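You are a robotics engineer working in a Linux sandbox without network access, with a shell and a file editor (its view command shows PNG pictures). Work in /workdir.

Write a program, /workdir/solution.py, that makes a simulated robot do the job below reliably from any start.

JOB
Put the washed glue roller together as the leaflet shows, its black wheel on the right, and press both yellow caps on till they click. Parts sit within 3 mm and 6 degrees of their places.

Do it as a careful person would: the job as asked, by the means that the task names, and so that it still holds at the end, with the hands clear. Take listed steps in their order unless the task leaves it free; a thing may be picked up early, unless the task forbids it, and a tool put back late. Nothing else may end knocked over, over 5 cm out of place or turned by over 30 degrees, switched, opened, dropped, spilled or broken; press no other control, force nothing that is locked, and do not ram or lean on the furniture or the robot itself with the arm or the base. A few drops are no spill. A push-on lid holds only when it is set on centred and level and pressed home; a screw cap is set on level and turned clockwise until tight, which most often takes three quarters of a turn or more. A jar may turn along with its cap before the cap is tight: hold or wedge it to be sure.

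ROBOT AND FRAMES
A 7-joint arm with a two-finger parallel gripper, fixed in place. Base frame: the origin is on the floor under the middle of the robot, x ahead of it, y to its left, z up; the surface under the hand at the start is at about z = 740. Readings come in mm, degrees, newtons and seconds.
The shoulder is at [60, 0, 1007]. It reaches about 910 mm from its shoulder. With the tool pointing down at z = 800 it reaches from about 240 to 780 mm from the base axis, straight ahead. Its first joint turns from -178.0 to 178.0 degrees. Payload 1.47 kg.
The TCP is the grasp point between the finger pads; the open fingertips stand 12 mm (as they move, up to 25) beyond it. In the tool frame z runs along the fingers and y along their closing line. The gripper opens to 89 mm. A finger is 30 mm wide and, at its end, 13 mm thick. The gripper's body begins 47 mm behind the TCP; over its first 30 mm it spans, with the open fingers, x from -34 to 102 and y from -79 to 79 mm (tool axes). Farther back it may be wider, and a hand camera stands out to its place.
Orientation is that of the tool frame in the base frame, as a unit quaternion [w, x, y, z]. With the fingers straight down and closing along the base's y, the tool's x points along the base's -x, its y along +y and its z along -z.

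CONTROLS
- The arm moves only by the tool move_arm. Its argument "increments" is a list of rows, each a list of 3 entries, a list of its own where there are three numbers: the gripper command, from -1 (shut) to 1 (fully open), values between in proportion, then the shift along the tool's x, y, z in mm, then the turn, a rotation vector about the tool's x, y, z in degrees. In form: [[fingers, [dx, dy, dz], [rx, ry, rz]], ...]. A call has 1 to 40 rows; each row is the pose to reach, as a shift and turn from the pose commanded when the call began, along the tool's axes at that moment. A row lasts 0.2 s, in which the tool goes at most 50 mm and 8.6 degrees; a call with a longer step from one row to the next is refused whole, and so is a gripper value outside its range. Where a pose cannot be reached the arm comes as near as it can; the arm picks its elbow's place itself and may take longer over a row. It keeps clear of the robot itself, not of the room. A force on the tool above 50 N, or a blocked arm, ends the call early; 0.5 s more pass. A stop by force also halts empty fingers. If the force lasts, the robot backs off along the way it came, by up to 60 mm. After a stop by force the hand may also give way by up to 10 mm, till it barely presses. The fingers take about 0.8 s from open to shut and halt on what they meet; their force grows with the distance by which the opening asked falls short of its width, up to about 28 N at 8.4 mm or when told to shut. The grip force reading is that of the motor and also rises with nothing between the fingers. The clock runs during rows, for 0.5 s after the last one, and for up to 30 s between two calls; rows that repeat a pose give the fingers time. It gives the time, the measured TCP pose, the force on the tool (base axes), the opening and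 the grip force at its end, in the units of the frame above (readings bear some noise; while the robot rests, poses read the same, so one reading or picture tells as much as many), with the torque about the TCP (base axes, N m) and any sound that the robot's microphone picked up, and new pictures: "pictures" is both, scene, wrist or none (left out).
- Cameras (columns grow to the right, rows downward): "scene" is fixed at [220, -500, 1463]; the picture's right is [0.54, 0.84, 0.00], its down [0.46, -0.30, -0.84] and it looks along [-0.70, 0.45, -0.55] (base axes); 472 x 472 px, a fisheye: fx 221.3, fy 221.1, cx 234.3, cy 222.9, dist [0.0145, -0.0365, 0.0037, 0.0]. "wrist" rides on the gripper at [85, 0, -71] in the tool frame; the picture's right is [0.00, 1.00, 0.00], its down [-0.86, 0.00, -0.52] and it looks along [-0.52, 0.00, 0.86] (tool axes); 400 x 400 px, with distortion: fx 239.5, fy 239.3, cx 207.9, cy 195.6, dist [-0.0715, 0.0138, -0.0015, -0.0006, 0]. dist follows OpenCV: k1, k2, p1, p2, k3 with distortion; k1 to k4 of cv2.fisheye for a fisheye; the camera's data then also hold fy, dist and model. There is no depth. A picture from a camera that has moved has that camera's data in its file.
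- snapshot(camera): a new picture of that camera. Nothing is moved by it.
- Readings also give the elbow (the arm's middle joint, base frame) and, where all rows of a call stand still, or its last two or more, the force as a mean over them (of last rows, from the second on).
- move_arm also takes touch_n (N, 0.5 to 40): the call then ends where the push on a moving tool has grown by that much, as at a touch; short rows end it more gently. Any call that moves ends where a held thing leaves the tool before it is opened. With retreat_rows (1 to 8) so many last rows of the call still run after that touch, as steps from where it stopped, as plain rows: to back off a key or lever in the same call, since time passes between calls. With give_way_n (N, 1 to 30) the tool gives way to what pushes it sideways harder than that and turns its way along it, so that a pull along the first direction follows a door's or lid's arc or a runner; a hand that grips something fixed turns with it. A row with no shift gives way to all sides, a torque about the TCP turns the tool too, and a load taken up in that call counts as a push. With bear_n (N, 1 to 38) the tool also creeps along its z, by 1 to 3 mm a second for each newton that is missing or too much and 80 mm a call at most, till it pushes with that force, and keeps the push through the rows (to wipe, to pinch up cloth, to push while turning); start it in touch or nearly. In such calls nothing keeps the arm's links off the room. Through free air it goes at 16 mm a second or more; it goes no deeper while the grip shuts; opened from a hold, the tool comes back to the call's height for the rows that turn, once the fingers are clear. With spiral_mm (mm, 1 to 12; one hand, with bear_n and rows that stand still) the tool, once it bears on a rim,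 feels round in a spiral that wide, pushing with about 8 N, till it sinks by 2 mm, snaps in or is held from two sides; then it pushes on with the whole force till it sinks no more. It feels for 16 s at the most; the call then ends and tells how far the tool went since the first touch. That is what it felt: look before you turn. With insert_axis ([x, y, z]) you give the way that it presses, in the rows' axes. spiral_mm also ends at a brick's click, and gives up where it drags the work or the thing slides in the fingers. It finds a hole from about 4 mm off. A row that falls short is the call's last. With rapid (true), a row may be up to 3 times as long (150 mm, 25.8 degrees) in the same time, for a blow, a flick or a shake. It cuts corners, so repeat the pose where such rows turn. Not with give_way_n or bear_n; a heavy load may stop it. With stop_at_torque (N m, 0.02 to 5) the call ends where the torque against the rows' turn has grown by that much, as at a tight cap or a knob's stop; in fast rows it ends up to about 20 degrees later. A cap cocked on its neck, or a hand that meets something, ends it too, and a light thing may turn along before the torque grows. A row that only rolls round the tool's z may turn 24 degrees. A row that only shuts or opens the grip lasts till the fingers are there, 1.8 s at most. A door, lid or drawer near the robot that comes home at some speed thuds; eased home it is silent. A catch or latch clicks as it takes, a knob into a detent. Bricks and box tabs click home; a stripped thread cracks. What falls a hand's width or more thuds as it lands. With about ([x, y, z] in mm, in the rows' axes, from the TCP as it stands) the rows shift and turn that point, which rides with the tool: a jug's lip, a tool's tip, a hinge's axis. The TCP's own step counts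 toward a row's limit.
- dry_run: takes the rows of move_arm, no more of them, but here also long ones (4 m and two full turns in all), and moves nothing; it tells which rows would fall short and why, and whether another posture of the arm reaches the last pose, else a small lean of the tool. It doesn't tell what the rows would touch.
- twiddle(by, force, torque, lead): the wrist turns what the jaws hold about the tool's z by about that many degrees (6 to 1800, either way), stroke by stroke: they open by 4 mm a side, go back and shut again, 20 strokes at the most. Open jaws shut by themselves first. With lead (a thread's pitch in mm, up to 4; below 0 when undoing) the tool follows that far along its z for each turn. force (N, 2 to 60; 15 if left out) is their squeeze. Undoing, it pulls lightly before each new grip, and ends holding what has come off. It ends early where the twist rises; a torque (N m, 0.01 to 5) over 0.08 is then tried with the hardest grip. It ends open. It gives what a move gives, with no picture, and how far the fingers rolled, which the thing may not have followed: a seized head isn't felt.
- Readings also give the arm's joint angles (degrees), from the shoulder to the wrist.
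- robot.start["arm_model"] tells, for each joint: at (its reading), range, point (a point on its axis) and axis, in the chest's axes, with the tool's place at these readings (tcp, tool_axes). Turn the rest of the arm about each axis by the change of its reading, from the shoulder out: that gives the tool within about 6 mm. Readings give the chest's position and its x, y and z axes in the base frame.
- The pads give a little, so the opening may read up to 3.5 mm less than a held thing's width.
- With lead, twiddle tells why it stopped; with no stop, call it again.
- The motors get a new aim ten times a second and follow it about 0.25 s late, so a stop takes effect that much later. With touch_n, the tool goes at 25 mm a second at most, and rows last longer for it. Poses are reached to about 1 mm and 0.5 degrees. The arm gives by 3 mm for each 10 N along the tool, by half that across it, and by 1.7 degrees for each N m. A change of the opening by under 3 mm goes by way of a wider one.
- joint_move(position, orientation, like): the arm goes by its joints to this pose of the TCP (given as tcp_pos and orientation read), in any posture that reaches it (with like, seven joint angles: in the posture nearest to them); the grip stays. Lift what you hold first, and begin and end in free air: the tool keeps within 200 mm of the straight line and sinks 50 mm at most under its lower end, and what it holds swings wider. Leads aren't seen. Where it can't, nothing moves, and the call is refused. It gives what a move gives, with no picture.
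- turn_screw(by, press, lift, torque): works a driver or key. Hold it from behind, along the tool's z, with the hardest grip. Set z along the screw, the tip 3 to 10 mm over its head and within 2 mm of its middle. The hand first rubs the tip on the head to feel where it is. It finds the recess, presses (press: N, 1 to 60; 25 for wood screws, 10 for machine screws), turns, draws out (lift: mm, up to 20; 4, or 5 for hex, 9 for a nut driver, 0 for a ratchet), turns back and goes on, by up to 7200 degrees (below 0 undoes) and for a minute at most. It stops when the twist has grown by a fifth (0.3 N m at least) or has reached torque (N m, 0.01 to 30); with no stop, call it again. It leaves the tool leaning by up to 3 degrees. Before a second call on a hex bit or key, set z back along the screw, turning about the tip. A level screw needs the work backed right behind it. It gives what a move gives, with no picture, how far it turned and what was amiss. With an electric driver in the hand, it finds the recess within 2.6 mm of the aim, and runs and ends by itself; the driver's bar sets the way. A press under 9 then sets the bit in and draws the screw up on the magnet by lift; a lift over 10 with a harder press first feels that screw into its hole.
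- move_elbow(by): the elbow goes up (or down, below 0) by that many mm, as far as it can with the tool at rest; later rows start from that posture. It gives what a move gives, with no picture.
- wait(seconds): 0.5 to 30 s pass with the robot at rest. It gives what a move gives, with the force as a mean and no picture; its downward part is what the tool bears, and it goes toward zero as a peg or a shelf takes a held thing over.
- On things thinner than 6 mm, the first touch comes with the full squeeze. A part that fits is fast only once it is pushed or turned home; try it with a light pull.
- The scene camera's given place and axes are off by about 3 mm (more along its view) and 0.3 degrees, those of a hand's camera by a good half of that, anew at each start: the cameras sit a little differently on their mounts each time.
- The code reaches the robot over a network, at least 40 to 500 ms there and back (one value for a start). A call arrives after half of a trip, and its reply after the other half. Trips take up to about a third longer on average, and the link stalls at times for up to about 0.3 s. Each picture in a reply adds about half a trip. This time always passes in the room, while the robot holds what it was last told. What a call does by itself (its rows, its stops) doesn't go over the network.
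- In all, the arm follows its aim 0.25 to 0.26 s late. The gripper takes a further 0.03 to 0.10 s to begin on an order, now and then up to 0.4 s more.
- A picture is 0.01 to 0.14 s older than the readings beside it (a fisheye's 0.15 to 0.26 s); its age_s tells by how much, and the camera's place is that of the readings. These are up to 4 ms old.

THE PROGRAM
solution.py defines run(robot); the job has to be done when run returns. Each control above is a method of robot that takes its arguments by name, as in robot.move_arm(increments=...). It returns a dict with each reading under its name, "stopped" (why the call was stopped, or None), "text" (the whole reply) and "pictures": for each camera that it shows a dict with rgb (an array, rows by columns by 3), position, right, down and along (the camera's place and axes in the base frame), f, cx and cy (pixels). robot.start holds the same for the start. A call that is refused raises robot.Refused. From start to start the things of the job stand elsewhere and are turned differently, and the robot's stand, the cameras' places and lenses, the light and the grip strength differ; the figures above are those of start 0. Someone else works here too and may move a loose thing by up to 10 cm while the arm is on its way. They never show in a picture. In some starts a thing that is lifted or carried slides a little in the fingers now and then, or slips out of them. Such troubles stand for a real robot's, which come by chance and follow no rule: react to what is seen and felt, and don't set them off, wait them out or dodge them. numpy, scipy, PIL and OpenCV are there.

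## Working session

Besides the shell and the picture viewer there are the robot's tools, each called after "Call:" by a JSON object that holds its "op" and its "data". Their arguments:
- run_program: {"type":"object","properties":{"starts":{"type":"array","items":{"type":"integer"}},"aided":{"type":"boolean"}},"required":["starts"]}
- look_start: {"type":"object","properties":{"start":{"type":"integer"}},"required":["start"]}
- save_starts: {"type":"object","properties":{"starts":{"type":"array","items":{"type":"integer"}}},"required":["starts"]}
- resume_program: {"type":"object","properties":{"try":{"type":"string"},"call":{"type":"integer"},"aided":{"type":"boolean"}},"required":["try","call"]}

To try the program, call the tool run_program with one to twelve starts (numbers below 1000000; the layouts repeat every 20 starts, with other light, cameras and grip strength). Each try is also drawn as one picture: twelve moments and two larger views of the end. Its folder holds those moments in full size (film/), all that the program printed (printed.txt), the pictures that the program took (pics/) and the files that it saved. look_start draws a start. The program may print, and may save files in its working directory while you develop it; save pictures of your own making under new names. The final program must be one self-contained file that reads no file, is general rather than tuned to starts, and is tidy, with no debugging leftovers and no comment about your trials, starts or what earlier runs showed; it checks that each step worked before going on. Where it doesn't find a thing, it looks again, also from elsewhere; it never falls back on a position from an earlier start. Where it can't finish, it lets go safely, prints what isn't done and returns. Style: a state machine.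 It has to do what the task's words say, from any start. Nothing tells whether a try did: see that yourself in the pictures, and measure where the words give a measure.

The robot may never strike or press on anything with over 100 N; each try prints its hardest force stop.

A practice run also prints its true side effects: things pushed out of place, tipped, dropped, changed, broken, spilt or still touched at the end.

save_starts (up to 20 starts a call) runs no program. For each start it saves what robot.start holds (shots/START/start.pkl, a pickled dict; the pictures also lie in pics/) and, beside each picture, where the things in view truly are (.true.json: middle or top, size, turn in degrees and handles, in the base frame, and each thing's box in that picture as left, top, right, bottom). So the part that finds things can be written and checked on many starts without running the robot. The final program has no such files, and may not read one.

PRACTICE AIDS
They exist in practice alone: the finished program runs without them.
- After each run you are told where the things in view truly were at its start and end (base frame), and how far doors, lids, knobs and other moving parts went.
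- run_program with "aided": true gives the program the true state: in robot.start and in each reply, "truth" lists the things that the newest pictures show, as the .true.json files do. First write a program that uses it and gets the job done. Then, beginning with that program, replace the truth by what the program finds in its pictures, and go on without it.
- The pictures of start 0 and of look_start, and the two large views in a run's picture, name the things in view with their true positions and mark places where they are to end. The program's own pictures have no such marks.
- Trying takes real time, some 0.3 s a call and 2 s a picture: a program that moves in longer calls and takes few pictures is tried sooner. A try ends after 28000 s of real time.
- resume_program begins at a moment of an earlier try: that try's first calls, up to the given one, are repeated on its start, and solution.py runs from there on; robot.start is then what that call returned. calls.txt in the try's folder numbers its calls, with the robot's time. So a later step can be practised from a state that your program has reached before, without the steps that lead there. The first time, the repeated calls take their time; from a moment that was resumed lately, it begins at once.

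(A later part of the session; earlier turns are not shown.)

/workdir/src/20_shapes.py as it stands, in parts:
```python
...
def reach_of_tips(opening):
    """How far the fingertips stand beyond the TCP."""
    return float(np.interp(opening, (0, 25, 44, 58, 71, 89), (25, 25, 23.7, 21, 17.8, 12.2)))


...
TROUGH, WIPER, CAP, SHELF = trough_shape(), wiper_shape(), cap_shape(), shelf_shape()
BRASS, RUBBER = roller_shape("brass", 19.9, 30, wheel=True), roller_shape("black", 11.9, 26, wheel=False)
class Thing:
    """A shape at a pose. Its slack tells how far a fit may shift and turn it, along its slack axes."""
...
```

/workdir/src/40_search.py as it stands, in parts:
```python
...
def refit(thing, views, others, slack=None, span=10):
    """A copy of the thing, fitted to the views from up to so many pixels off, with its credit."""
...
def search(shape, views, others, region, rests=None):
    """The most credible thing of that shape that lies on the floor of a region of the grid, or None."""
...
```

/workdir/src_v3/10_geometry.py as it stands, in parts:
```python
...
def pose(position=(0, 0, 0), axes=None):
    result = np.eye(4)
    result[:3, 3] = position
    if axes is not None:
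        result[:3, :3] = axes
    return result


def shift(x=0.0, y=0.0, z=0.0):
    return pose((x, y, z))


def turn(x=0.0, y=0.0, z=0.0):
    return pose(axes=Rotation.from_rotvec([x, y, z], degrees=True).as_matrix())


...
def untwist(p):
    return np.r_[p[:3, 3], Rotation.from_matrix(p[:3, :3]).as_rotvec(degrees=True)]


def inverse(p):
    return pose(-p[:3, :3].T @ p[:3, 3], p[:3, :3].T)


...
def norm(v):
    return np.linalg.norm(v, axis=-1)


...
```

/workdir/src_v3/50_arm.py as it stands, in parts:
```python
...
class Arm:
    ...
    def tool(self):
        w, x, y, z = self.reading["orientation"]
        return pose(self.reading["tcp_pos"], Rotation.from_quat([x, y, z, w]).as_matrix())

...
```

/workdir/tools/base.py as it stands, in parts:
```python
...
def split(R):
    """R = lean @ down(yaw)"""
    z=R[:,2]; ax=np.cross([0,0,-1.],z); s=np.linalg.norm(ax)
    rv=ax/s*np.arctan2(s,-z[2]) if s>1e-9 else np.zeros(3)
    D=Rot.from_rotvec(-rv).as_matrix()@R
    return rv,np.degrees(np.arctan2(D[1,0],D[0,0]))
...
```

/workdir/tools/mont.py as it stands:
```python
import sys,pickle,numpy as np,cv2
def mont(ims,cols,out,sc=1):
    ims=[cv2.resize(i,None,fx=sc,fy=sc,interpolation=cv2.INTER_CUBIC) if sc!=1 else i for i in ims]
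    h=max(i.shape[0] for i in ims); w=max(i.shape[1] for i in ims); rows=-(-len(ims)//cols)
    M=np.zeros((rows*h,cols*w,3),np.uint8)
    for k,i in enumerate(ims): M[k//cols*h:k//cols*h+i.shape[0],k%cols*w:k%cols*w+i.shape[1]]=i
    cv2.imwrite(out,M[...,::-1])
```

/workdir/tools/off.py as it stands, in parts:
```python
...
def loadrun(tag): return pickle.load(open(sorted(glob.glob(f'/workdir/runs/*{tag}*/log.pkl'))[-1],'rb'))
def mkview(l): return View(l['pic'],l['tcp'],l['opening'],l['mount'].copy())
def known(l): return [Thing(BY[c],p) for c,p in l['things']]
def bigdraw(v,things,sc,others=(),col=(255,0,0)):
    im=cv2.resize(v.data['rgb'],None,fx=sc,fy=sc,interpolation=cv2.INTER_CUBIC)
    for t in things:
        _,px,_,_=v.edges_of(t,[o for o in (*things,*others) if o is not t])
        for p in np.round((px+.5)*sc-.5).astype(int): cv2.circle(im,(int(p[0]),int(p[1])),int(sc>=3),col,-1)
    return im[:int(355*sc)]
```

```bash
cd /workdir && sed -n 300,520p src/60_job.py; cat tools/dev.py tools/drop.py tools/off.py tools/ed.py tools/ev.sh tools/lg.sh tools/sv.py
```

```text
                    break
        return self.locate

    def find_frame(self):
        """Look for the frame round where it was, with the part still in the hand."""
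        views = self.look_round(self.frame.position, 330, 3, [])
        others = [thing for thing in (self.rack, self.leaflet, *self.loose.values()) if thing]
        frame = refit(self.frame, views, self.things(but=self.frame))
        if not frame.sure:
            frame = max(frame, search(FRAME, views, others, self.near(self.frame.position, 200)), key=credit_of)
        if frame.credit < LIKELY:
            raise Trouble("the frame is not to be seen", self.put_aside)
        moved = np.hypot(*misfit(FRAME, frame.pose, self.frame.pose)) > 2
        self.plan = self.plan._replace(goal=frame.pose @ inverse(self.frame.pose) @ self.plan.goal)
        self.frame = frame
        return self.carry if moved else self.put_aside

    def locate(self):
        """Look at this step's part from close by."""
        guess = self.loose.get(self.step)
        if guess is None:
            raise Trouble("it is not to be seen")
        self.close_views = []
        part = self.inspect(guess, self.things(but=guess))
        if not part.sure:
            return self.hunt
        self.adopt(part)
        return self.choose_grasp

    def hunt(self):
        """Search for the part: in its seat, round where it was, farther off, then on top of things."""
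        guess = self.loose[self.step]
        shape, others, best = guess.shape, self.things(but=guess), None

        def in_seat(*_):
            part = settle(Thing(shape, self.seat(self.step)), self.close_views, others)
            return part if part.sure else None

        for method, reach, looks in ((in_seat, 0, 0), (search, 160, 0), (search, 340, 3), (search_askew, 250, 0)):
            if looks:
                self.close_views = self.look_round(guess.position, 400, looks, others, self.close_views)
            found = method(shape, self.close_views, others, self.near(guess.position, reach))
            if credit_of(found) > LIKELY:
                best = max(best, self.inspect(found, others), key=credit_of)
            if best and best.sure:
                break
        if credit_of(best) < LIKELY or best.support < 0.55:
            self.barren.append(self.loose.pop(self.step).position)
            raise Trouble("it is not where it was")
        self.adopt(best)
        return self.choose_grasp

    def choose_grasp(self):
        """Plan to take the part straight to its seat, or else to where it can be gripped better."""
        step, part = self.step, self.loose[self.step]
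        if np.less(misfit(step.shape, part.pose, self.seat(step)), (2.8, 5)).all():
            del self.loose[step]
            return self.press if step.shape is CAP else self.check
        others = self.things(but=part)
        goals = [(goal, 0) for goal in likenesses(step.shape, self.seat(step))]
        self.plan, self.staging = plan_move(part, goals, others, step.drops, self.shunned), False
        reluctance = 14 + 15 * len(self.stagings)
        if self.plan.cost > 2 + reluctance:
            goals = self.resting_places(part)
            staged = plan_move(part, goals, others, SET_DOWN_DROPS, self.shunned)
            if staged is NO_PLAN and self.plan is NO_PLAN:
                staged = min((plan_move(tipped, goals, others, SET_DOWN_DROPS, self.shunned) for tipped in canted(part)),
                             key=lambda plan: plan.cost, default=NO_PLAN)
            if staged.cost + reluctance < self.plan.cost:
                self.plan, self.staging = staged, True
        if self.plan is NO_PLAN:
            raise Trouble("the hand has no room to grip it")
        return self.pick

    def pick(self):
        part, plan = self.loose[self.step], self.plan
        others, grasp = self.things(but=part), inverse(part.pose) @ plan.tool
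        self.shunned.append(plan.tool)
        self.travel(plan.tool @ shift(z=-70))
        self.arm.open_to(plan.width + plan.spare)
        for back in (22, 0):
            view = self.arm.look()
            seen = refit(part, [view], others, (5, 5, 0.5, 0.08, 0.08, 4))
            if self.troubles:
                seen = max(seen, refit(seen, [view], others, (3, 3, 3, 3, 3, 3)), key=lambda t: t.clarity * (1.15 if t is seen else 1))
            if seen.credit < 0.5 * min(self.loose[self.step].credit, 0.6):
                raise Trouble("it is not where it was")
            part = seen
            self.move(part.pose @ grasp @ shift(z=-back), 5.0, start=view.tool, touch_n=5)
        self.arm.open_to(0)
        if not max(0.5 * plan.width, plan.width - 4) < self.arm.opening < plan.width + (6 if self.staging else 2):
            self.arm.open_to(plan.width + plan.spare)
            raise Trouble("the fingers did not close on it")
        self.hold, self.arm.latched = plan.hold, False
        del self.loose[self.step]
        self.rise(45)
        self.in_hand(self.arm.look(), others)
        return self.set_down if self.staging else self.carry

    def put_aside(self):
        """Plan to leave the held part on the table, to start the step afresh; failing that, where it came from."""
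        part = Thing(self.step.shape, self.arm.tool @ self.hold)
        options = []
        for rest, cost in self.resting_places(part):
            for goal in likenesses(part.shape, rest):
                tool = goal @ inverse(self.hold)
                options.append((cost + strain(tool) + (lean_of(tool) / 16) ** 2, goal, tool))
        self.plan, self.staging = self.plan._replace(goal=self.plan.tool @ self.plan.hold, drop=0), True
        for cost, goal, tool in sorted((o for o in options if o[0] < np.inf), key=lambda option: option[0]):
            leaving, drop = way_out(tool, self.plan.width, self.things(), SET_DOWN_DROPS)
            if leaving < np.inf:
                self.plan = self.plan._replace(goal=goal, drop=drop)
                break
        return self.set_down

    def set_down(self):
        """Stand the part on the free spot of the plan."""
        above = shift(z=self.plan.drop + 15) @ self.plan.goal
        self.travel(shift(z=15) @ above @ inverse(self.hold))
        self.in_hand(self.arm.look(), self.things())
        if not self.feel(above @ inverse(self.hold), 5.0, touch_n=3):
            self.sink(20, 3)
        self.let_go()
        self.loose[self.step] = Thing(self.step.shape, self.plan.goal)
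        self.stagings.append(self.plan.goal)
        self.troubles += 1
        self.rise(40)
        return self.locate if self.troubles < MOST_TROUBLES else self.give_up

    def carry(self):
        """Bring the part over the frame."""
        above = max(self.step.gates[0] + 12, TABLE + HEADROOM - 10 - bottom_of(self.step.shape, self.plan.goal))
        self.travel(shift(z=above) @ self.plan.goal @ inverse(self.hold))
        return self.insert

    def insert(self):
        """Aim the part at its guides and lower it by feel; a cap is pushed on till it clicks."""
        step, drop = self.step, self.plan.drop
        for gate in step.gates:
            rim = max(gate - 5, 0.65 * gate, drop + 2)      # stopped above this, the part is not in its guides
            self.aim(gate + 4)
            aimed = self.arm.tool
            self.sink(min(12, self.lift() - drop + 2), 3)
            if self.lift() > rim and step.push:
                self.bear(step.push, spiral_mm=2.5)
            for aside in ((0, 0, 0), (0, 1.3, 0), (0, -1.3, 0), (2.7, 0, 0), (-2.7, 0, 0)):
                if self.lift() > rim and not step.push:
                    self.move(shift(*self.frame.pose[:3, :3] @ aside) @ aimed, 5.0, touch_n=8)
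                    self.sink(12, 5, give_way_n=2)
        if step.shape is CAP and not self.arm.latched:
            self.bear(step.push)
        for _ in range(3):
            if drop + 2.5 < self.lift() <= rim and step.shape is not CAP:
                self.sink(self.lift() - drop + 2 * (drop == 0), 6, give_way_n=2)
        if self.lift() > drop + 4.5:
            raise Trouble("it did not go in", self.put_aside if self.troubles % 3 == 2 else None)
        self.let_go()
        self.get_clear()
        return self.press if step.shape is CAP and not self.arm.latched else self.check

    def press(self):
        """Press the part home with the shut fingertips."""
        step = self.step
        top = self.seat(step)[:3, 3] + (step.top + reach_of_tips(0)) * Z
        tools = [hand(top, heading(self.frame.pose[:3, 0]) + yaw) for yaw in range(0, 360, 90)]
        tool = min(tools, key=lambda t: strain(t) - room_for([t], 0, self.things()))
        self.arm.open_to(0)
        self.travel(shift(z=20) @ tool)
        self.move(shift(z=14) @ tool, 10.0, touch_n=4)
        self.sink(18, 4)
        self.bear(30 if step.shape is CAP else 8)
        self.rise(25)
        self.get_clear()
        return self.check

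    def check(self):
        """See from two sides that the part sits in its place."""
        step = self.step
        views = self.look_round(self.seat(step)[:3, 3], 215, 2, self.things())
        frame = refit(self.frame, views, self.things(but=self.frame) + [Thing(step.shape, self.seat(step))])
        if frame.credit < LIKELY:
            raise Trouble("the frame is not where it was", self.survey)
        self.frame = frame
        part = refit(Thing(step.shape, self.seat(step)), views, self.things(), (4, 4, 4, 5, 5, 5))
        fit([frame, part], views, self.things(but=frame), first=[frame.pose, self.seat(step)])
        off, turned = misfit(step.shape, part.pose, self.seat(step))
        proud = part.position[2] - self.seat(step)[2, 3]
        if part.credit < LIKELY or off > 2.8 or turned > 5 or step.shape is CAP and not self.arm.latched and proud > 1:
            self.loose[step] = part
            nearly = part.credit > LIKELY and off < 8 and proud > 1 and self.troubles % 3 < 2
            raise Trouble("it does not sit in its place", self.press if nearly else None)
        self.loose.pop(step, None)
        self.done.append(step)
        self.troubles, self.stagings, self.shunned, self.barren = 0, [], [], []
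        return self.withdraw if len(self.done) == len(STEPS) else self.locate

    def recover(self):
        """Get clear, then take the step up again from what is known."""
        self.get_clear()
        if self.hold is not None:
            return self.remedy or (self.set_down if self.staging else self.carry)
        return self.remedy or (self.locate if self.step in self.loose else self.survey)

    def give_up(self):
        """Leave the held part on the table, or else gently on whatever is under it."""
        if self.hold is not None and self.troubles > MOST_TROUBLES:
            self.sink(self.arm.tool[2, 3] - TABLE, 3)
            self.let_go()
        self.get_clear()
        return self.withdraw if self.hold is None else self.put_aside

    def withdraw(self):
        self.arm.go(raised(self.arm.tool, 1050, 60))
        return None


def run(robot):
    Assembly(robot).run()


# ---- development helpers
import pickle,time,sys
np.set_printoptions(precision=2,suppress=True,linewidth=170)
LOG=[]; INSEARCH=False; OUT=None; JOB=None
def say(*a):
    global OUT
    OUT=OUT or open('log.txt','w'); print(*a,file=OUT,flush=True)
SHAPES={'roller frame':(FRAME,shift(0,14,-53)),'glue trough':(TROUGH,shift()),'glue wiper':(WIPER,shift()),'brass roller':(BRASS,shift(x=-9)),'rubber roller':(RUBBER,shift()),'feed shelf':(SHELF,shift()),'bearing cap':(CAP,shift())}
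def truths(tr,name):
    return [Thing(SHAPES[name][0],shift(*t['centre'])@turn(z=t['yaw'])@SHAPES[name][1]) for t in tr if t['name']==name]
def _look(self,load=None):
    r=self.robot.snapshot(camera='wrist'); v=View(r['pictures']['wrist'],self.tool[:3,3],self.opening,self.mount,load); v.id=len(LOG)
    LOG.append(dict(pic=v.data,tcp=self.tool[:3,3].copy(),opening=self.opening,mount=self.mount.copy(),t=self.reading['t'],truth=r.get('truth'),fits=[],hold=JOB and JOB.hold,
        things=[(t.shape.colour,t.pose) for t in JOB.things()] if JOB and JOB.frame else []))
    say(f'  look #{v.id}'); return v
Arm.look=_look
_follow=Arm.follow
def _f(self,start,poses,**o):
    t0=self.tool; s=_follow(self,start,poses,**o); r=self.reading
    if o or s or len(poses)==3 and np.allclose(start,poses[-1]) or 'heard' in r:
        say(f"   mv t={r['t']} {({k:v for k,v in o.items() if k!='insert_axis'})} asked={(poses[-1]-start)[:3,3].round(1)} went={(self.tool-t0)[:3,3].round(1)} F={r['wrist_force']} w={r['gripper_width']}"+(f" lift={JOB.lift():.1f}" if JOB and JOB.hold is not None else ''),r.get('heard',''),(s or '')[:90].replace('the force on the tool changed by as much as was asked','TOUCH'))
    return s
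Arm.follow=_f
_refit=refit
def refit(thing,views,others,slack=None,quiet=False,**k):
    c=_refit(thing,views,others,slack,**k)
    if not quiet and not INSEARCH:
        say(f"    fit {c.shape.colour} {[v.id for v in views]} moved={np.r_[c.position-thing.position,untwist(inverse(thing.pose)@c.pose)[3:]].round(1)} sup={c.support:.2f}/{c.seen} cr={c.credit:.2f} cl={c.clarity:.2f}")
        for v in views: LOG[v.id]['fits'].append((c.shape.colour,c.pose,v.jitter.copy()))
    return c
def desc(c): return f"{c.position.round(1)} up={c.pose[2,:3].round(2)} sup={c.support:.2f} cr={c.credit:.2f} cl={c.clarity:.2f}" if c else 'None'
def _ws(f):
    def g(shape,views,*a,**k):
        global INSEARCH
        t0=time.process_time(); INSEARCH=True; c=f(shape,views,*a,**k); INSEARCH=False
        say(f"    {f.__name__} {shape.colour} -> "+desc(c),f'{time.process_time()-t0:.0f}s')
        if c:
            for v in views: LOG[v.id]['fits'].append((c.shape.colour,c.pose,v.jitter.copy()))
        return c
    return g
search=_ws(search); search_askew=_ws(search_askew)
NAME={'grey':'glue trough','blue':'glue wiper','brass':'brass roller','black':'rubber roller','yellow':'bearing cap','beech':'feed shelf'}
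_insp=Assembly.inspect
def _i(self,guess,others):
    global INSEARCH
    INSEARCH=True; c=_insp(self,guess,others); INSEARCH=False
    for l in LOG[-2:]: l['fits'].append((c.shape.colour,c.pose,np.zeros(6)))
    tr=[t for l in LOG[-2:] for t in l['truth'] or [] if t['name']==NAME[c.shape.colour]]
    t=min(tr,key=lambda t:norm(c.position-t['centre']),default=None)
    say(f"    inspect #{len(LOG)-1} {desc(c)} TRUE",t and (t['centre'],t['tilt'])); return c
Assembly.inspect=_i
_misfit=misfit
def misfit(shape,at,goal):
    m=_misfit(shape,at,goal); say(f'    misfit {m[0]:.1f} mm {m[1]:.1f} deg',(at-goal)[:3,3].round(1)); return m
_in_hand=Assembly.in_hand
def _ih(self,view,others):
    global INSEARCH
    h=self.plan.hold; INSEARCH=True; r=_in_hand(self,view,others); INSEARCH=False
    say(f'    hand #{view.id}','SLID'*(h is not self.plan.hold),untwist(inverse(h)@self.hold).round(1),f'sup={r.support:.2f} cl={r.clarity:.2f}'); LOG[view.id]['fits'].append((r.shape.colour,r.pose,view.jitter.copy()))
    return r
Assembly.in_hand=_ih
def _wrap(name):
    f=getattr(Assembly,name)
    def g(self):
        say(f"== {name} [{self.step.name}] t={self.arm.reading['t']} cpu={time.process_time():.0f}")
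        try: r=f(self)
        except Exception as e: say('!! ',repr(e)); raise
        if name=='choose_grasp' and self.step in self.loose:
            p=self.plan; say(f"    plan w={p.width}+{p.spare} lean={lean_of(p.tool):.0f}/{lean_of(p.goal@inverse(p.hold)):.0f} drop={p.drop} cost={p.cost:.1f} staging={self.staging} at={p.tool[:3,3].round()} goalup={p.goal[2,:3].round(1)}")
        if name=='calibrate': say('    mount',self.arm.mount,untwist(self.frame.pose),self.frame.support)
        return r
    setattr(Assembly,name,g)
for _n in 'survey calibrate take_stock locate choose_grasp pick set_down carry insert press check recover give_up withdraw put_aside find_frame hunt'.split():
    if hasattr(Assembly,_n): _wrap(_n)
def save(): pickle.dump(LOG,open('log.pkl','wb'))
def run(robot):
    global JOB
    JOB=Assembly(robot)
    try: JOB.run()
    finally: save()


# ---- practice only: let parts fall during the carry, to exercise the recovery
import zlib
DROPS=None
_carry=Assembly.carry
def _c(self):
    global DROPS
    k=STEPS.index(self.step)
    if DROPS is None:
        g=np.random.default_rng(zlib.crc32(self.frame.pose.tobytes())); DROPS=set(g.choice(DROP_STEPS[1:],DROP_STEPS[0],replace=False).tolist()); say('  WILL DROP',DROPS)
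    if k in DROPS:
        DROPS.discard(k); rng=np.random.default_rng(zlib.crc32(self.frame.pose.tobytes())+k)
        goal=shift(z=max(self.step.gates[0]+12,TABLE+HEADROOM-10-bottom_of(self.step.shape,self.plan.goal)))@self.plan.goal@inverse(self.hold)
        stops=route(self.arm.tool,goal,self.arm.opening,self.things(),apply(self.hold,self.step.shape.shell))
        rows=[]; a=self.arm.tool
        for b in stops: rows+=way(a,b,40.,self.arm.reading['joint angles'][6]); a=b
        j=int(rng.integers(0,max(1,int(len(rows)*DROP_SHARE)))); say(f'  DROP at row {j}/{len(rows)}',rows[j][:3,3].round())
        start=self.arm.tool
        if j: self.arm.follow(start,rows[:j]); start=rows[j-1]
        self.arm.grip=(self.arm.opening+12)/44.5-1; self.arm.follow(start,rows[j:j+2]); self.arm.open_to(0); self.check_hold()
    return _carry(self)
Assembly.carry=_c
# offline loader: exec src + dev
import glob,sys,pickle,time
sys.path.insert(0,'/workdir/tools')
for f in sorted(glob.glob('/workdir/src/[1-8]*.py')): exec(compile(open(f).read(),f,'exec'))
np.set_printoptions(precision=2,suppress=True,linewidth=170)
from mont import mont
SHAPES={'roller frame':(FRAME,shift(0,14,-53)),'glue trough':(TROUGH,shift()),'glue wiper':(WIPER,shift()),'brass roller':(BRASS,shift(x=-9)),'rubber roller':(RUBBER,shift()),'feed shelf':(SHELF,shift()),'bearing cap':(CAP,shift())}
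def load(tag):
    L=pickle.load(open(glob.glob(f'/workdir/runs/*{tag}/log.pkl')[-1],'rb')); m=np.zeros(6)
    return [View(l['pic'],l['tcp'],l['opening'],m) for l in L],L
def alltruth(L):
    out={}
    for l in L:
        for t in l.get('truth') or []:
            k=[k for k in out if k[0]==t['name'] and norm(np.array(k[1])-t['centre'])<5]
            if not k: out[(t['name'],tuple(t['centre']))]=t
    return list(out.values())
def truths(tr,name):
    return [Thing(SHAPES[name][0],shift(*t['centre'])@turn(z=t['yaw'])@SHAPES[name][1]) for t in tr if t['name']==name]
def draw(v,things,sc=2,others=(),col=(0,255,0)):
    im=cv2.resize(v.data['rgb'],None,fx=sc,fy=sc,interpolation=cv2.INTER_CUBIC)
    for t in things:
        _,px,_,_=v.edges_of(t,[o for o in (*things,*others) if o is not t])
        for p in np.round((px+.5)*sc-.5).astype(int): im[p[1],p[0]]=col
    return im[:int(355*sc)]
BY={s.colour:s for s in (FRAME,RACK,LEAFLET,TROUGH,WIPER,CAP,SHELF,BRASS,RUBBER)}
def loadrun(tag): return pickle.load(open(sorted(glob.glob(f'/workdir/runs/*{tag}*/log.pkl'))[-1],'rb'))
def mkview(l): return View(l['pic'],l['tcp'],l['opening'],l['mount'].copy())
def known(l): return [Thing(BY[c],p) for c,p in l['things']]
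def bigdraw(v,things,sc,others=(),col=(255,0,0)):
    im=cv2.resize(v.data['rgb'],None,fx=sc,fy=sc,interpolation=cv2.INTER_CUBIC)
    for t in things:
        _,px,_,_=v.edges_of(t,[o for o in (*things,*others) if o is not t])
        for p in np.round((px+.5)*sc-.5).astype(int): cv2.circle(im,(int(p[0]),int(p[1])),int(sc>=3),col,-1)
    return im[:int(355*sc)]
class F:
    def __init__(s,p): s.p='/workdir/'+p; s.s=open(s.p).read()
    def rep(s,a,b):
        assert a in s.s,a
        s.s=s.s.replace(a,b); s.save(); return s
    def save(s): open(s.p,'w').write(s.s)
    def method(s,name,new,ind='    '):
        import re
        a=s.s.index(f'\n{ind}def {name}(')+1
        m=re.search(r'\n\n+(?=%s\S)'%(' {0,4}' if ind else ''),s.s[a:]); b=a+m.start() if m else len(s.s.rstrip('\n'))
        s.s=s.s[:a]+new.strip('\n')+s.s[b:]; s.save(); return s
#!/bin/bash
# ev.sh RUNTAG : events only
for d in /workdir/runs/*$1; do echo "# $(basename $d) $(grep '^== ' $d/log.txt | tail -1 | cut -d']' -f2)"; awk '/^== /{st=$0; sub(/ t=.*/,"",st); sub(/== /,"",st)} /^!!/{print " !! " st ": " substr($0,5); on=1} /^== hunt/{on=1} /^== check/{on=0} /DROP/{print} on&&/inspect|search|plan w/{print}' $d/log.txt | sed -e 's/  */ /g' -e 's/\[ /[/g' -e 's/ \]/]/g' -e 's/Trouble//' -e 's/\.0\([],]\)/\1/g' | cut -c1-150; done
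#!/bin/bash
# lg.sh RUNTAG FROM_REGEX [nlines] [occurrence]
f=$(ls -d /workdir/runs/*$1 | tail -1)/log.txt
awk -v pat="$2" -v occ="${4:-1}" '$0~pat{c++} c>=occ{print}' $f | grep -v "look #" | grep -v "asked=\[0. 0. 0.\] went.*F=.*w=[0-9.]* *$" | sed -e 's/; the command.*//' -e 's/stopped in row [0-9]*: //' -e 's/it sank and bears.*/SANK/' -e "s/'//g" -e 's/  */ /g' -e 's/\[ /[/g' -e 's/ \]/]/g' | cut -c1-170 | head -${3:-40}
# sv.py RUNTAG "[ids]" cols scale [nofit]
exec(open('/workdir/tools/off.py').read())
import os
d=sorted(glob.glob(f'/workdir/runs/*{sys.argv[1]}*'))[-1]
L=pickle.load(open(d+'/log.pkl','rb'))
BY={s.colour:s for s in (FRAME,RACK,LEAFLET,TROUGH,WIPER,CAP,SHELF,BRASS,RUBBER)}
ids=eval(sys.argv[2]); sc=float(sys.argv[4]) if len(sys.argv)>4 else 1.5; ims=[]
for i in ids:
    l=L[i]; v=View(l['pic'],l['tcp'],l['opening'],l['mount']); last={}
    for c,p,j in l['fits']: last[c]=Thing(BY[c],p); v.jitter=j
    im=bigdraw(v,[] if len(sys.argv)>5 else list(last.values()),sc,col=(0,255,0)).copy(); cv2.putText(im,str(i),(3,14),0,.5,(255,255,0)); ims.append(im)
mont(ims,int(sys.argv[3]),'/workdir/out/a.png',1)
```

```bash
cd /workdir && export OMP_NUM_THREADS=1 OPENBLAS_NUM_THREADS=1; grep -n "look #7[2-9]" -A3 runs/*022_start30/log.txt | cut -c1-170 | head -60; python3 tools/sv.py 022_start30 "[73,74,75,76,77,78]" 3 1.2; cat tools/t30.py
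```

```text
299:  look #72
300-    inspect #72 [268.5 220.9 782.5] up=[0.47 0.   0.88] sup=0.78 cr=0.71 cl=0.37 TRUE ([271.0, 229.0, 786.0], 142)
301-== choose_grasp [brass roller] t=635.7 cpu=268
302-    misfit 91.7 mm 91.0 deg [-10.6 -90.1 -13.6]
--
306:  look #73
307-    fit brass [73] moved=[-0.5  0.4 -0.2 -0.  -0.  -0.1] sup=0.79/194 cr=0.73 cl=0.37
308-    fit brass [73] moved=[ 0.  -0.4 -1.2 -0.   0.5 -0.1] sup=0.82/194 cr=0.77 cl=0.38
309-   mv t=649.5 {'touch_n': 5} asked=[  8.8   1.3 -46.2] went=[  9.7   1.8 -47.6] F=[-0.1, 0.8, 0.9] w=60.0  
310:  look #74
311-    fit brass [74] moved=[ 0.7  0.1 -0.8  0.   0.   0.1] sup=0.82/169 cr=0.66 cl=0.34
312-    fit brass [74] moved=[-0.1 -0.3 -0.6 -0.   0.2 -0.1] sup=0.84/170 cr=0.69 cl=0.37
313-   mv t=652.4 {'touch_n': 5} asked=[  3.7   0.3 -21. ] went=[  2.9  -1.  -19.9] F=[0.5, -0.3, 1.8] w=60.0  
--
316:  look #75
317-    hand #75 SLID [-0.7  0.8  3.9  0.1 -1.9  0.6] sup=0.29 cl=0.09
318-== carry [brass roller] t=657.4 cpu=273
319-== insert [brass roller] t=665.0 cpu=273
320:  look #76
321-    hand #76  [-1.8  0.1  0.1  0.1 -0.9  0.5] sup=0.10 cl=0.06
322-    fit red [76] moved=[ 1.1  0.5 -0.7 -0.   0.   0.1] sup=0.91/306 cr=0.81 cl=0.42
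323-   mv t=668.4 {'touch_n': 8} asked=[  1.1   2.7 -32.8] went=[  0.4   4.3 -22.5] F=[0.7, 0.2, -4.3] w=39.6 lift=67.7  stopped in row 5: TOUCH; the commanded pos
--
329:  look #77
330-    hand #77  [-0.2  0.2  0.6  0.  -0.8  0.3] sup=0.07 cl=0.05
331-    fit red [77] moved=[ 1.3  1.5 -0.1 -0.   0.   0.3] sup=0.90/290 cr=0.84 cl=0.41
332-   mv t=676.0 {'touch_n': 8} asked=[  3.6   1.  -32.6] went=[  1.6   3.9 -22.6] F=[-0.8, -0.2, -2.8] w=39.6 lift=67.2  stopped in row 4: TOUCH; the commanded pos
--
338:  look #78
339-    hand #78 SLID [-3.   0.   0.3 -0.2  0.3 -0.6] sup=0.07 cl=0.05
340-    fit red [78] moved=[ 1.2  0.7 -0.5 -0.   0.   0.2] sup=0.90/286 cr=0.83 cl=0.41
341-   mv t=684.0 {'touch_n': 8} asked=[  0.5  -0.  -29.9] went=[  2.4   0.1 -28.2] F=[0.0, 4.5, -1.3] w=39.6 lift=58.8  
342:  look #79
343-    hand #79 SLID [ 2.3  0.2  0.8  0.  -1.7  0.4] sup=0.08 cl=0.05
344-    fit red [79] moved=[ 1.8  0.4  0.4 -0.   0.   0.1] sup=0.90/222 cr=0.82 cl=0.43
345-   mv t=686.3 {'touch_n': 8} asked=[ 0.3 -2.2 -2.7] went=[-1.   0.8 -2.4] F=[-2.7, 5.7, -1.0] w=39.6 lift=58.0  
# replan at a logged look: t30.py tag lookid step
exec(open('/workdir/tools/off.py').read())
L=loadrun(sys.argv[1]); i=int(sys.argv[2]); k=int(sys.argv[3]); st=STEPS[k]
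class R: start={'orientation':[0,0,1,0],'tcp_pos':[443,248,1077],'gripper_width':89}
J=Assembly(R); J.views=[v for v in map(mkview,L[:8]) if v.camera[2,3]>1180]; J.table=table_top(J.views)
K=known(L[i]); J.frame,J.rack,J.leaflet=K[:3]; J.done=list(STEPS[:k]); J.loose={}
part=Thing(st.shape,[p for c,p,j in L[i]['fits'] if c==st.shape.colour][-1]); rest=K[3:len(K)-k]
for s in STEPS[k:]:
    c=sorted([t for t in rest if t.shape is s.shape],key=lambda t:norm(t.position-part.position))
    if c: J.loose[s]=c[0]; rest.remove(c[0])
J.loose[st]=part
if __name__=='__main__':
    t0=time.time(); J.choose_grasp(); P=J.plan
    print(f'w{P.width:.0f}+{P.spare} {lean_of(P.tool):.0f}/{lean_of(P.goal@inverse(P.hold)):.0f} d{P.drop} c{P.cost:.1f} staging {J.staging} hold',untwist(P.hold),f'{time.time()-t0:.0f}s')
```

View /workdir/out/a.png

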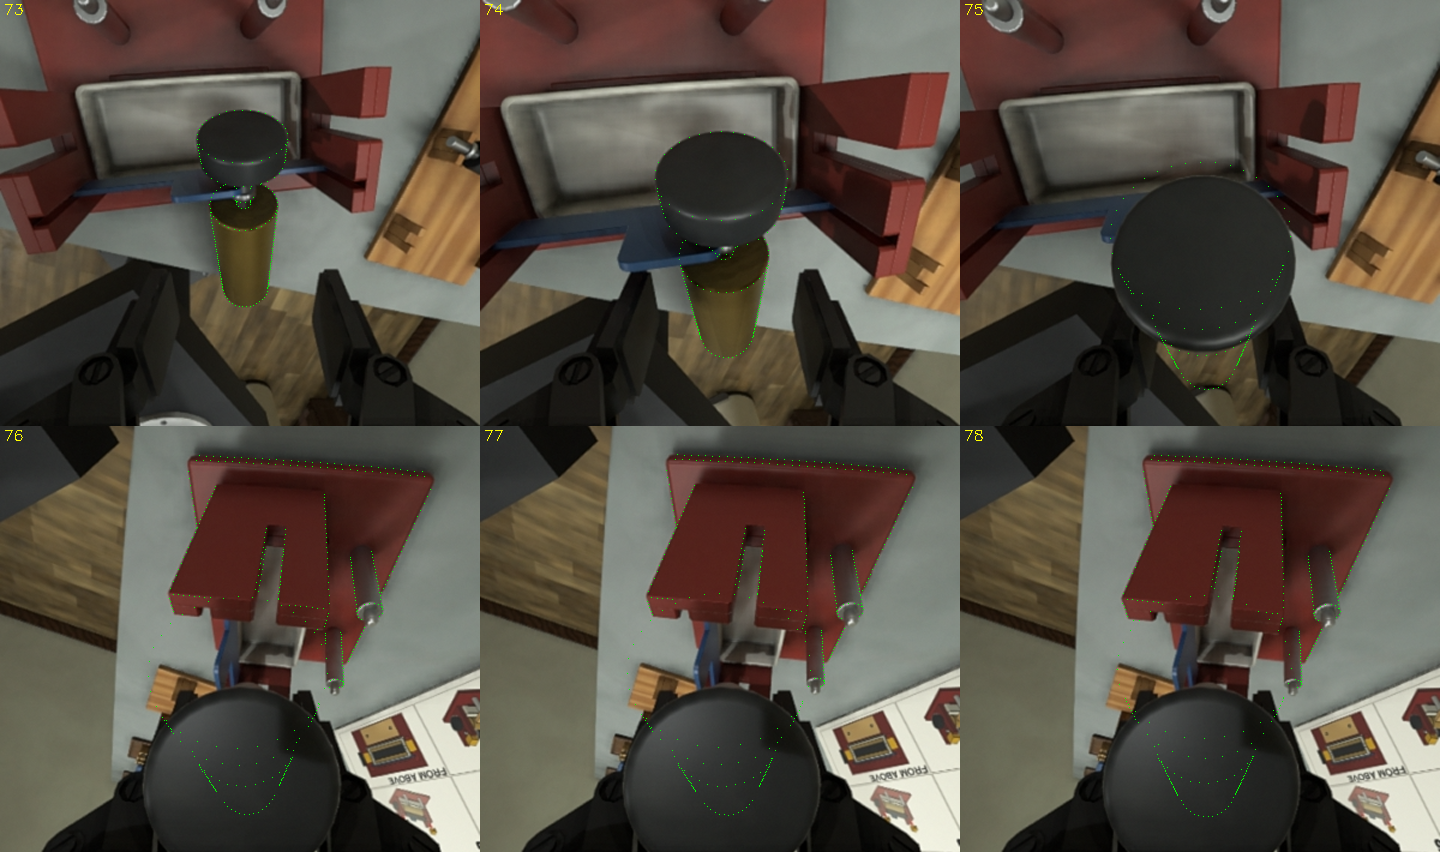

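```bash
cd /workdir && cat > /tmp/st.py <<'E'
import glob,re,collections,numpy as np
D=collections.defaultdict(list)
for f in sorted(glob.glob('runs/*02[0-2]_*/log.txt')+glob.glob('runs/*01[89]_*/log.txt')):
    st=None
    for l in open(f):
        m=re.match(r'== (\w+) \[(.*?)\]',l)
        if m: st=m.groups()
        m=re.search(r'hand #(\d+) (SLID)? *\[(.*?)\] sup=([\d.]+) cl=([\d.]+)',l)
        if m: D[st[1].replace('right ','').replace('left ','')].append((float(m[4]),float(m[5]),f.split('/')[1][-11:],int(m[1]),st[0]))
for k,v in D.items():
    s=np.array([x[0] for x in v]); c=np.array([x[1] for x in v])
    print(k,len(v),np.percentile(s,[1,5,20,50]).round(2),np.percentile(c,[1,5,20,50]).round(2))
    seen=collections.Counter()
    for x in sorted(v):
        if x[0]<0.5 and seen[x[2]]<3: seen[x[2]]+=1; print('    ',x)
E
python3 /tmp/st.py; export OMP_NUM_THREADS=1 OPENBLAS_NUM_THREADS=1; python3 tools/t30.py 022_start30 72 2
```

```text
trough 174 [0.65 0.67 0.73 0.79] [0.33 0.35 0.38 0.43]
wiper 141 [0.75 0.83 0.89 0.94] [0.46 0.52 0.55 0.6 ]
brass roller 107 [0.07 0.08 0.33 0.7 ] [0.05 0.05 0.14 0.26]
     (0.06, 0.05, '022_start30', 80, 'insert')
     (0.07, 0.05, '022_start30', 77, 'insert')
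     (0.07, 0.05, '022_start30', 78, 'insert')
rubber roller 103 [0.57 0.65 0.71 0.76] [0.25 0.28 0.32 0.36]
     (0.48, 0.2, '021_start56', 55, 'insert')
cap 314 [0.31 0.51 0.68 0.84] [0.16 0.25 0.37 0.44]
     (0.26, 0.14, '020_start22', 304, 'insert')
     (0.3, 0.15, '020_start22', 307, 'insert')
     (0.3, 0.17, '020_start22', 313, 'insert')
     (0.46, 0.33, '020_start28', 179, 'pick')
     (0.47, 0.3, '020_start28', 449, 'pick')
     (0.49, 0.22, '021_start55', 67, 'pick')
shelf 62 [0.86 0.89 0.92 0.97] [0.47 0.49 0.52 0.58]
w40+20 12/24 d27 c9.1 staging False hold [ -33.93   -0.     31.24 -164.96    3.45   32.84] 3s
```

```bash
cd /workdir && export OMP_NUM_THREADS=1 OPENBLAS_NUM_THREADS=1; cat > tools/t32.py <<'E'
exec(open('/workdir/tools/off.py').read())
ims=[]
for tag,i0,ids,shape in (('022_start30',75,(75,76,78),BRASS),('020_start22',304,(304,307,313),CAP)):
    L=loadrun(tag); hold=L[i0]['hold']
    for i in ids:
        v=mkview(L[i]); others=known(L[i]); pivot=shift(z=reach_of_tips(L[i]['opening'])-6); t0=time.time()
        sw=[refit(Thing(shape,v.tool@pivot@turn(y=a)@inverse(pivot)@hold,slack_axes=v.tool[:3,:3]),[v],others,(4,0.3,4,0.25,5,0.8),span=18) for a in range(-60,61,10)]
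        print(tag,i,[f'{t.support:.2f}/{t.evidence:.0f}' for t in sw],f'{time.time()-t0:.1f}s')
        b=max(sw,key=lambda t:t.support); print('   ',untwist(inverse(v.tool)@b.pose@inverse(hold)))
        ims.append(bigdraw(v,[b],1.2,col=(0,255,0)))
mont(ims,3,'/workdir/out/a.png',1)
E
python3 tools/t32.py
```

```text
022_start30 75 ['0.16/-16', '0.14/-17', '0.14/-20', '0.08/-26', '0.13/-25', '0.14/-22', '0.29/-16', '0.95/7', '0.75/5', '0.23/-2', '0.08/-20', '0.05/-20', '0.10/-15'] 2.1s
    [-5.45  0.16  1.54 -0.   13.44  0.25]
022_start30 76 ['0.29/-12', '0.29/-11', '0.31/-15', '0.18/-20', '0.11/-25', '0.17/-21', '0.07/-25', '0.09/-7', '0.31/-3', '0.91/4', '0.53/-2', '0.25/-16', '0.20/-18'] 1.7s
    [-11.1    0.06   2.08  -0.02  32.59   0.16]
022_start30 78 ['0.31/-10', '0.38/-11', '0.21/-15', '0.17/-23', '0.17/-25', '0.11/-24', '0.09/-24', '0.09/-10', '0.33/-2', '0.82/3', '0.50/-3', '0.24/-15', '0.11/-21'] 1.9s
    [-11.8    0.03   1.33  -0.01  31.47   0.08]
020_start22 304 ['0.57/5', '0.64/6', '0.62/8', '0.65/8', '0.34/-1', '0.34/-1', '0.33/-3', '0.39/-3', '0.31/-3', '0.40/2', '0.47/3', '0.33/-1', '0.31/-2'] 1.2s
    [ 19.51   0.02   0.93   0.02 -35.69   0.1 ]
020_start22 307 ['0.53/5', '0.62/6', '0.59/8', '0.62/7', '0.42/-1', '0.41/-1', '0.35/-3', '0.22/-6', '0.28/-3', '0.49/3', '0.47/3', '0.30/-2', '0.30/-5'] 1.2s
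    [ 19.36   0.01   1.06   0.01 -35.64   0.06]
020_start22 313 ['0.54/5', '0.61/7', '0.65/8', '0.67/8', '0.45/2', '0.34/-2', '0.26/-4', '0.22/-8', '0.28/-3', '0.40/3', '0.39/3', '0.35/-0', '0.32/-0'] 1.2s
    [ 19.15   0.01   1.22   0.02 -35.6    0.09]
```

View /workdir/out/a.png

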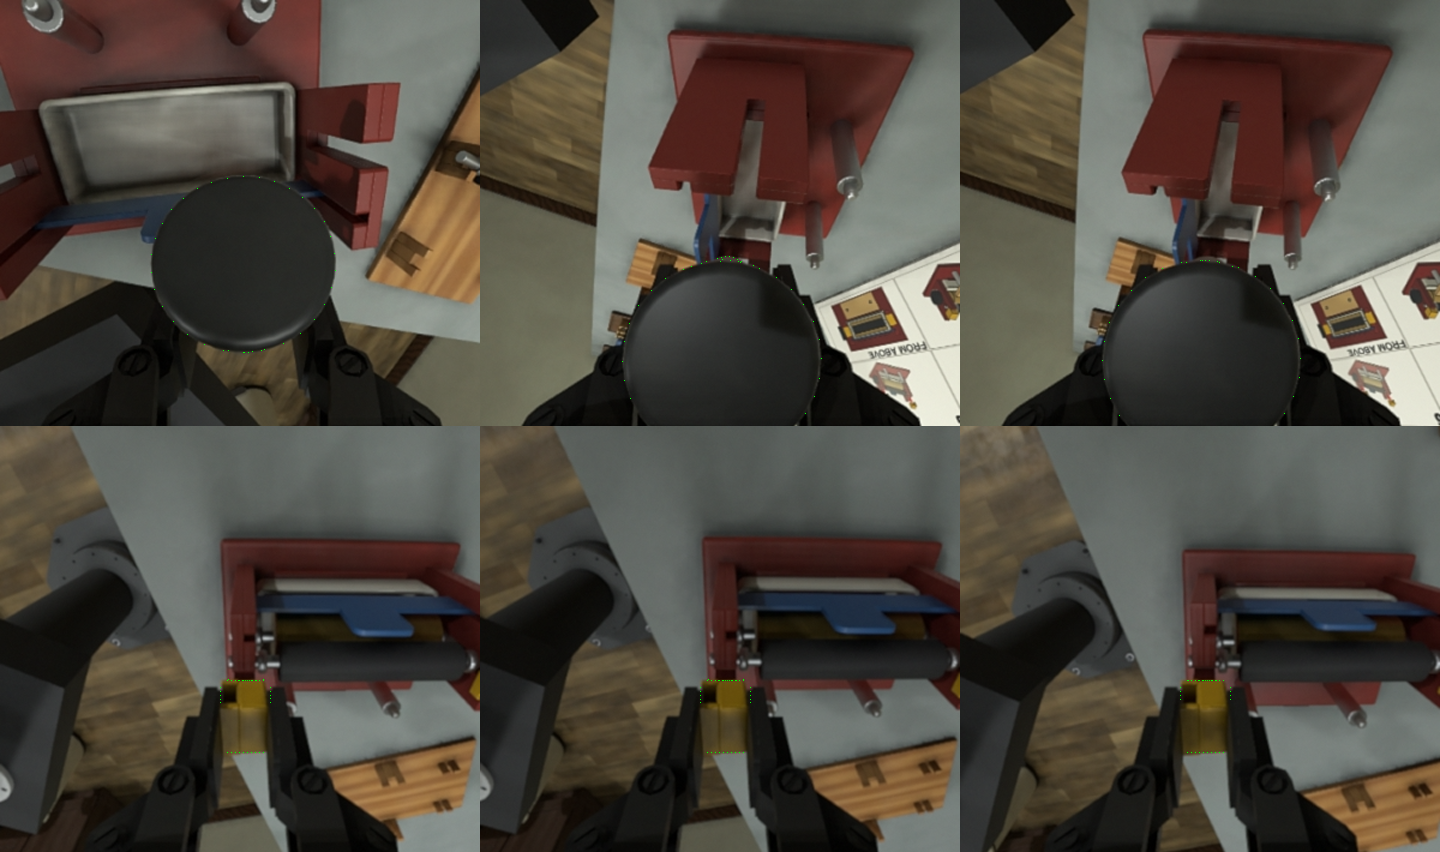

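```bash
cd /workdir && cat > /tmp/st2.py <<'E'
import glob,re,collections,numpy as np
D=collections.defaultdict(list)
for f in sorted(glob.glob('runs/*02[0-2]_*/log.txt')+glob.glob('runs/*01[89]_*/log.txt')):
    st=None
    for l in open(f):
        m=re.match(r'== (\w+) \[(.*?)\]',l)
        if m: st=m.groups()
        m=re.search(r'inspect #(\d+) \[(.*?)\] up=\[(.*?)\] sup=([\d.]+) cr=([\d.]+) cl=([\d.]+) TRUE (.*)',l)
        if m:
            p=np.array(m[2].split(),float); t=eval(m[7]); d=np.linalg.norm(p-t[0]) if t else 999
            k=st[1].replace('right ','').replace('left ','')
            ok=d<(13 if 'brass' in k else 4)
            D[k,ok].append((float(m[4]),float(m[5]),float(m[6]),f.split('/')[1][-11:],int(m[1]),round(d)))
for (k,ok),v in sorted(D.items()):
    v.sort(reverse=not ok)
    if ok: print(k,'TRUE',len(v),'lowest sup',[x for x in v[:4]],'\n     lowest cr',sorted(v,key=lambda x:x[1])[:3])
    else: print(k,'FALSE',len(v),'highest sup',[x for x in v[:5]],'\n     highest cr',sorted(v,key=lambda x:-x[1])[:3])
E
python3 /tmp/st2.py | sed "s/'//g; s/_start/_/g"
```

```text
brass roller FALSE 11 highest sup [(0.4, 0.25, 0.17, 022_29, 180, 30), (0.39, 0.01, 0.13, 022_20, 52, 77), (0.31, 0.13, 0.15, 022_30, 65, 27), (0.29, 0.01, 0.12, 020_28, 54, 78), (0.26, 0.17, 0.12, 022_30, 70, 27)] 
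     highest cr [(0.4, 0.25, 0.17, 022_29, 180, 30), (0.26, 0.17, 0.12, 022_30, 70, 27), (0.31, 0.13, 0.15, 022_30, 65, 27)]
brass roller TRUE 40 lowest sup [(0.69, 0.53, 0.31, 021_42, 52, 8), (0.69, 0.57, 0.31, 021_42, 50, 8), (0.71, 0.56, 0.31, 021_42, 60, 9), (0.71, 0.56, 0.32, 022_29, 182, 10)] 
     lowest cr [(0.73, 0.48, 0.31, 020_22, 158, 9), (0.84, 0.5, 0.42, 022_29, 175, 9), (0.74, 0.51, 0.36, 021_56, 41, 11)]
cap FALSE 10 highest sup [(0.66, 0.03, 0.24, 020_32, 160, 145), (0.4, 0.02, 0.07, 022_25, 84, 110), (0.38, 0.16, 0.19, 022_29, 202, 17), (0.37, 0.07, 0.14, 020_28, 89, 28), (0.28, 0.1, 0.14, 022_26, 101, 17)] 
     highest cr [(0.38, 0.16, 0.19, 022_29, 202, 17), (0.28, 0.1, 0.14, 022_26, 101, 17), (0.37, 0.07, 0.14, 020_28, 89, 28)]
cap TRUE 130 lowest sup [(0.7, 0.63, 0.4, 020_22, 277, 1), (0.74, 0.68, 0.44, 020_22, 281, 1), (0.76, 0.56, 0.55, 021_55, 64, 4), (0.76, 0.71, 0.44, 020_22, 259, 2)] 
     lowest cr [(0.76, 0.56, 0.55, 021_55, 64, 4), (0.7, 0.63, 0.4, 020_22, 277, 1), (0.83, 0.64, 0.51, 020_28, 392, 0)]
rubber roller FALSE 8 highest sup [(0.38, 0.13, 0.17, 022_21, 96, 108), (0.29, 0.1, 0.1, 022_26, 78, 39), (0.25, 0.07, 0.11, 022_21, 94, 100), (0.23, 0.08, 0.12, 020_32, 141, 45), (0.2, 0.03, 0.12, 022_20, 69, 88)] 
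     highest cr [(0.38, 0.13, 0.17, 022_21, 96, 108), (0.29, 0.1, 0.1, 022_26, 78, 39), (0.18, 0.1, 0.07, 020_28, 70, 24)]
rubber roller TRUE 28 lowest sup [(0.66, 0.48, 0.37, 020_22, 175, 1), (0.68, 0.49, 0.37, 020_22, 180, 0), (0.68, 0.49, 0.38, 020_22, 182, 1), (0.73, 0.49, 0.37, 022_26, 80, 1)] 
     lowest cr [(0.66, 0.48, 0.37, 020_22, 175, 1), (0.68, 0.49, 0.37, 020_22, 180, 0), (0.68, 0.49, 0.38, 020_22, 182, 1)]
shelf FALSE 25 highest sup [(0.98, 0.05, 0.53, 022_21, 175, 892), (0.93, 0.04, 0.52, 022_21, 150, 892), (0.86, 0.56, 0.48, 022_21, 148, 891), (0.84, 0.55, 0.45, 022_21, 173, 891), (0.8, 0.61, 0.43, 022_21, 203, 874)] 
     highest cr [(0.8, 0.61, 0.43, 022_21, 203, 874), (0.86, 0.56, 0.48, 022_21, 148, 891), (0.84, 0.55, 0.45, 022_21, 173, 891)]
shelf TRUE 19 lowest sup [(0.82, 0.79, 0.44, 021_56, 90, 1), (0.84, 0.81, 0.47, 021_52, 80, 1), (0.85, 0.81, 0.53, 022_24, 109, 1), (0.85, 0.81, 0.56, 022_24, 116, 0)] 
     lowest cr [(0.82, 0.79, 0.44, 021_56, 90, 1), (0.84, 0.81, 0.47, 021_52, 80, 1), (0.85, 0.81, 0.53, 022_24, 109, 1)]
trough FALSE 50 highest sup [(0.67, 0.61, 0.41, 022_29, 85, 352), (0.67, 0.47, 0.4, 022_21, 23, 160), (0.67, 0.46, 0.4, 022_21, 29, 160), (0.65, 0.42, 0.41, 022_21, 31, 163), (0.61, 0.24, 0.21, 022_29, 139, 85)] 
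     highest cr [(0.67, 0.61, 0.41, 022_29, 85, 352), (0.56, 0.5, 0.3, 022_29, 37, 140), (0.56, 0.49, 0.31, 022_29, 74, 697)]
trough TRUE 42 lowest sup [(0.71, 0.61, 0.39, 022_26, 17, 0), (0.79, 0.65, 0.49, 022_29, 141, 1), (0.82, 0.65, 0.44, 021_56, 10, 1), (0.83, 0.66, 0.41, 022_26, 23, 1)] 
     lowest cr [(0.84, 0.59, 0.53, 022_21, 38, 3), (0.71, 0.61, 0.39, 022_26, 17, 0), (0.79, 0.65, 0.49, 022_29, 141, 1)]
wiper FALSE 22 highest sup [(0.58, 0.32, 0.31, 020_22, 145, 47), (0.57, 0.34, 0.27, 022_21, 59, 48), (0.55, 0.42, 0.32, 020_32, 114, 30), (0.53, 0.35, 0.3, 020_32, 109, 31), (0.52, 0.33, 0.21, 020_22, 140, 49)] 
     highest cr [(0.55, 0.42, 0.32, 020_32, 114, 30), (0.53, 0.35, 0.3, 020_32, 109, 31), (0.57, 0.34, 0.27, 022_21, 59, 48)]
wiper TRUE 73 lowest sup [(0.66, 0.32, 0.38, 020_28, 29, 0), (0.74, 0.37, 0.45, 021_58, 28, 1), (0.78, 0.75, 0.54, 022_30, 34, 1), (0.78, 0.76, 0.52, 022_30, 30, 1)] 
     lowest cr [(0.66, 0.32, 0.38, 020_28, 29, 0), (0.74, 0.37, 0.45, 021_58, 28, 1), (0.9, 0.45, 0.52, 022_26, 53, 0)]
```

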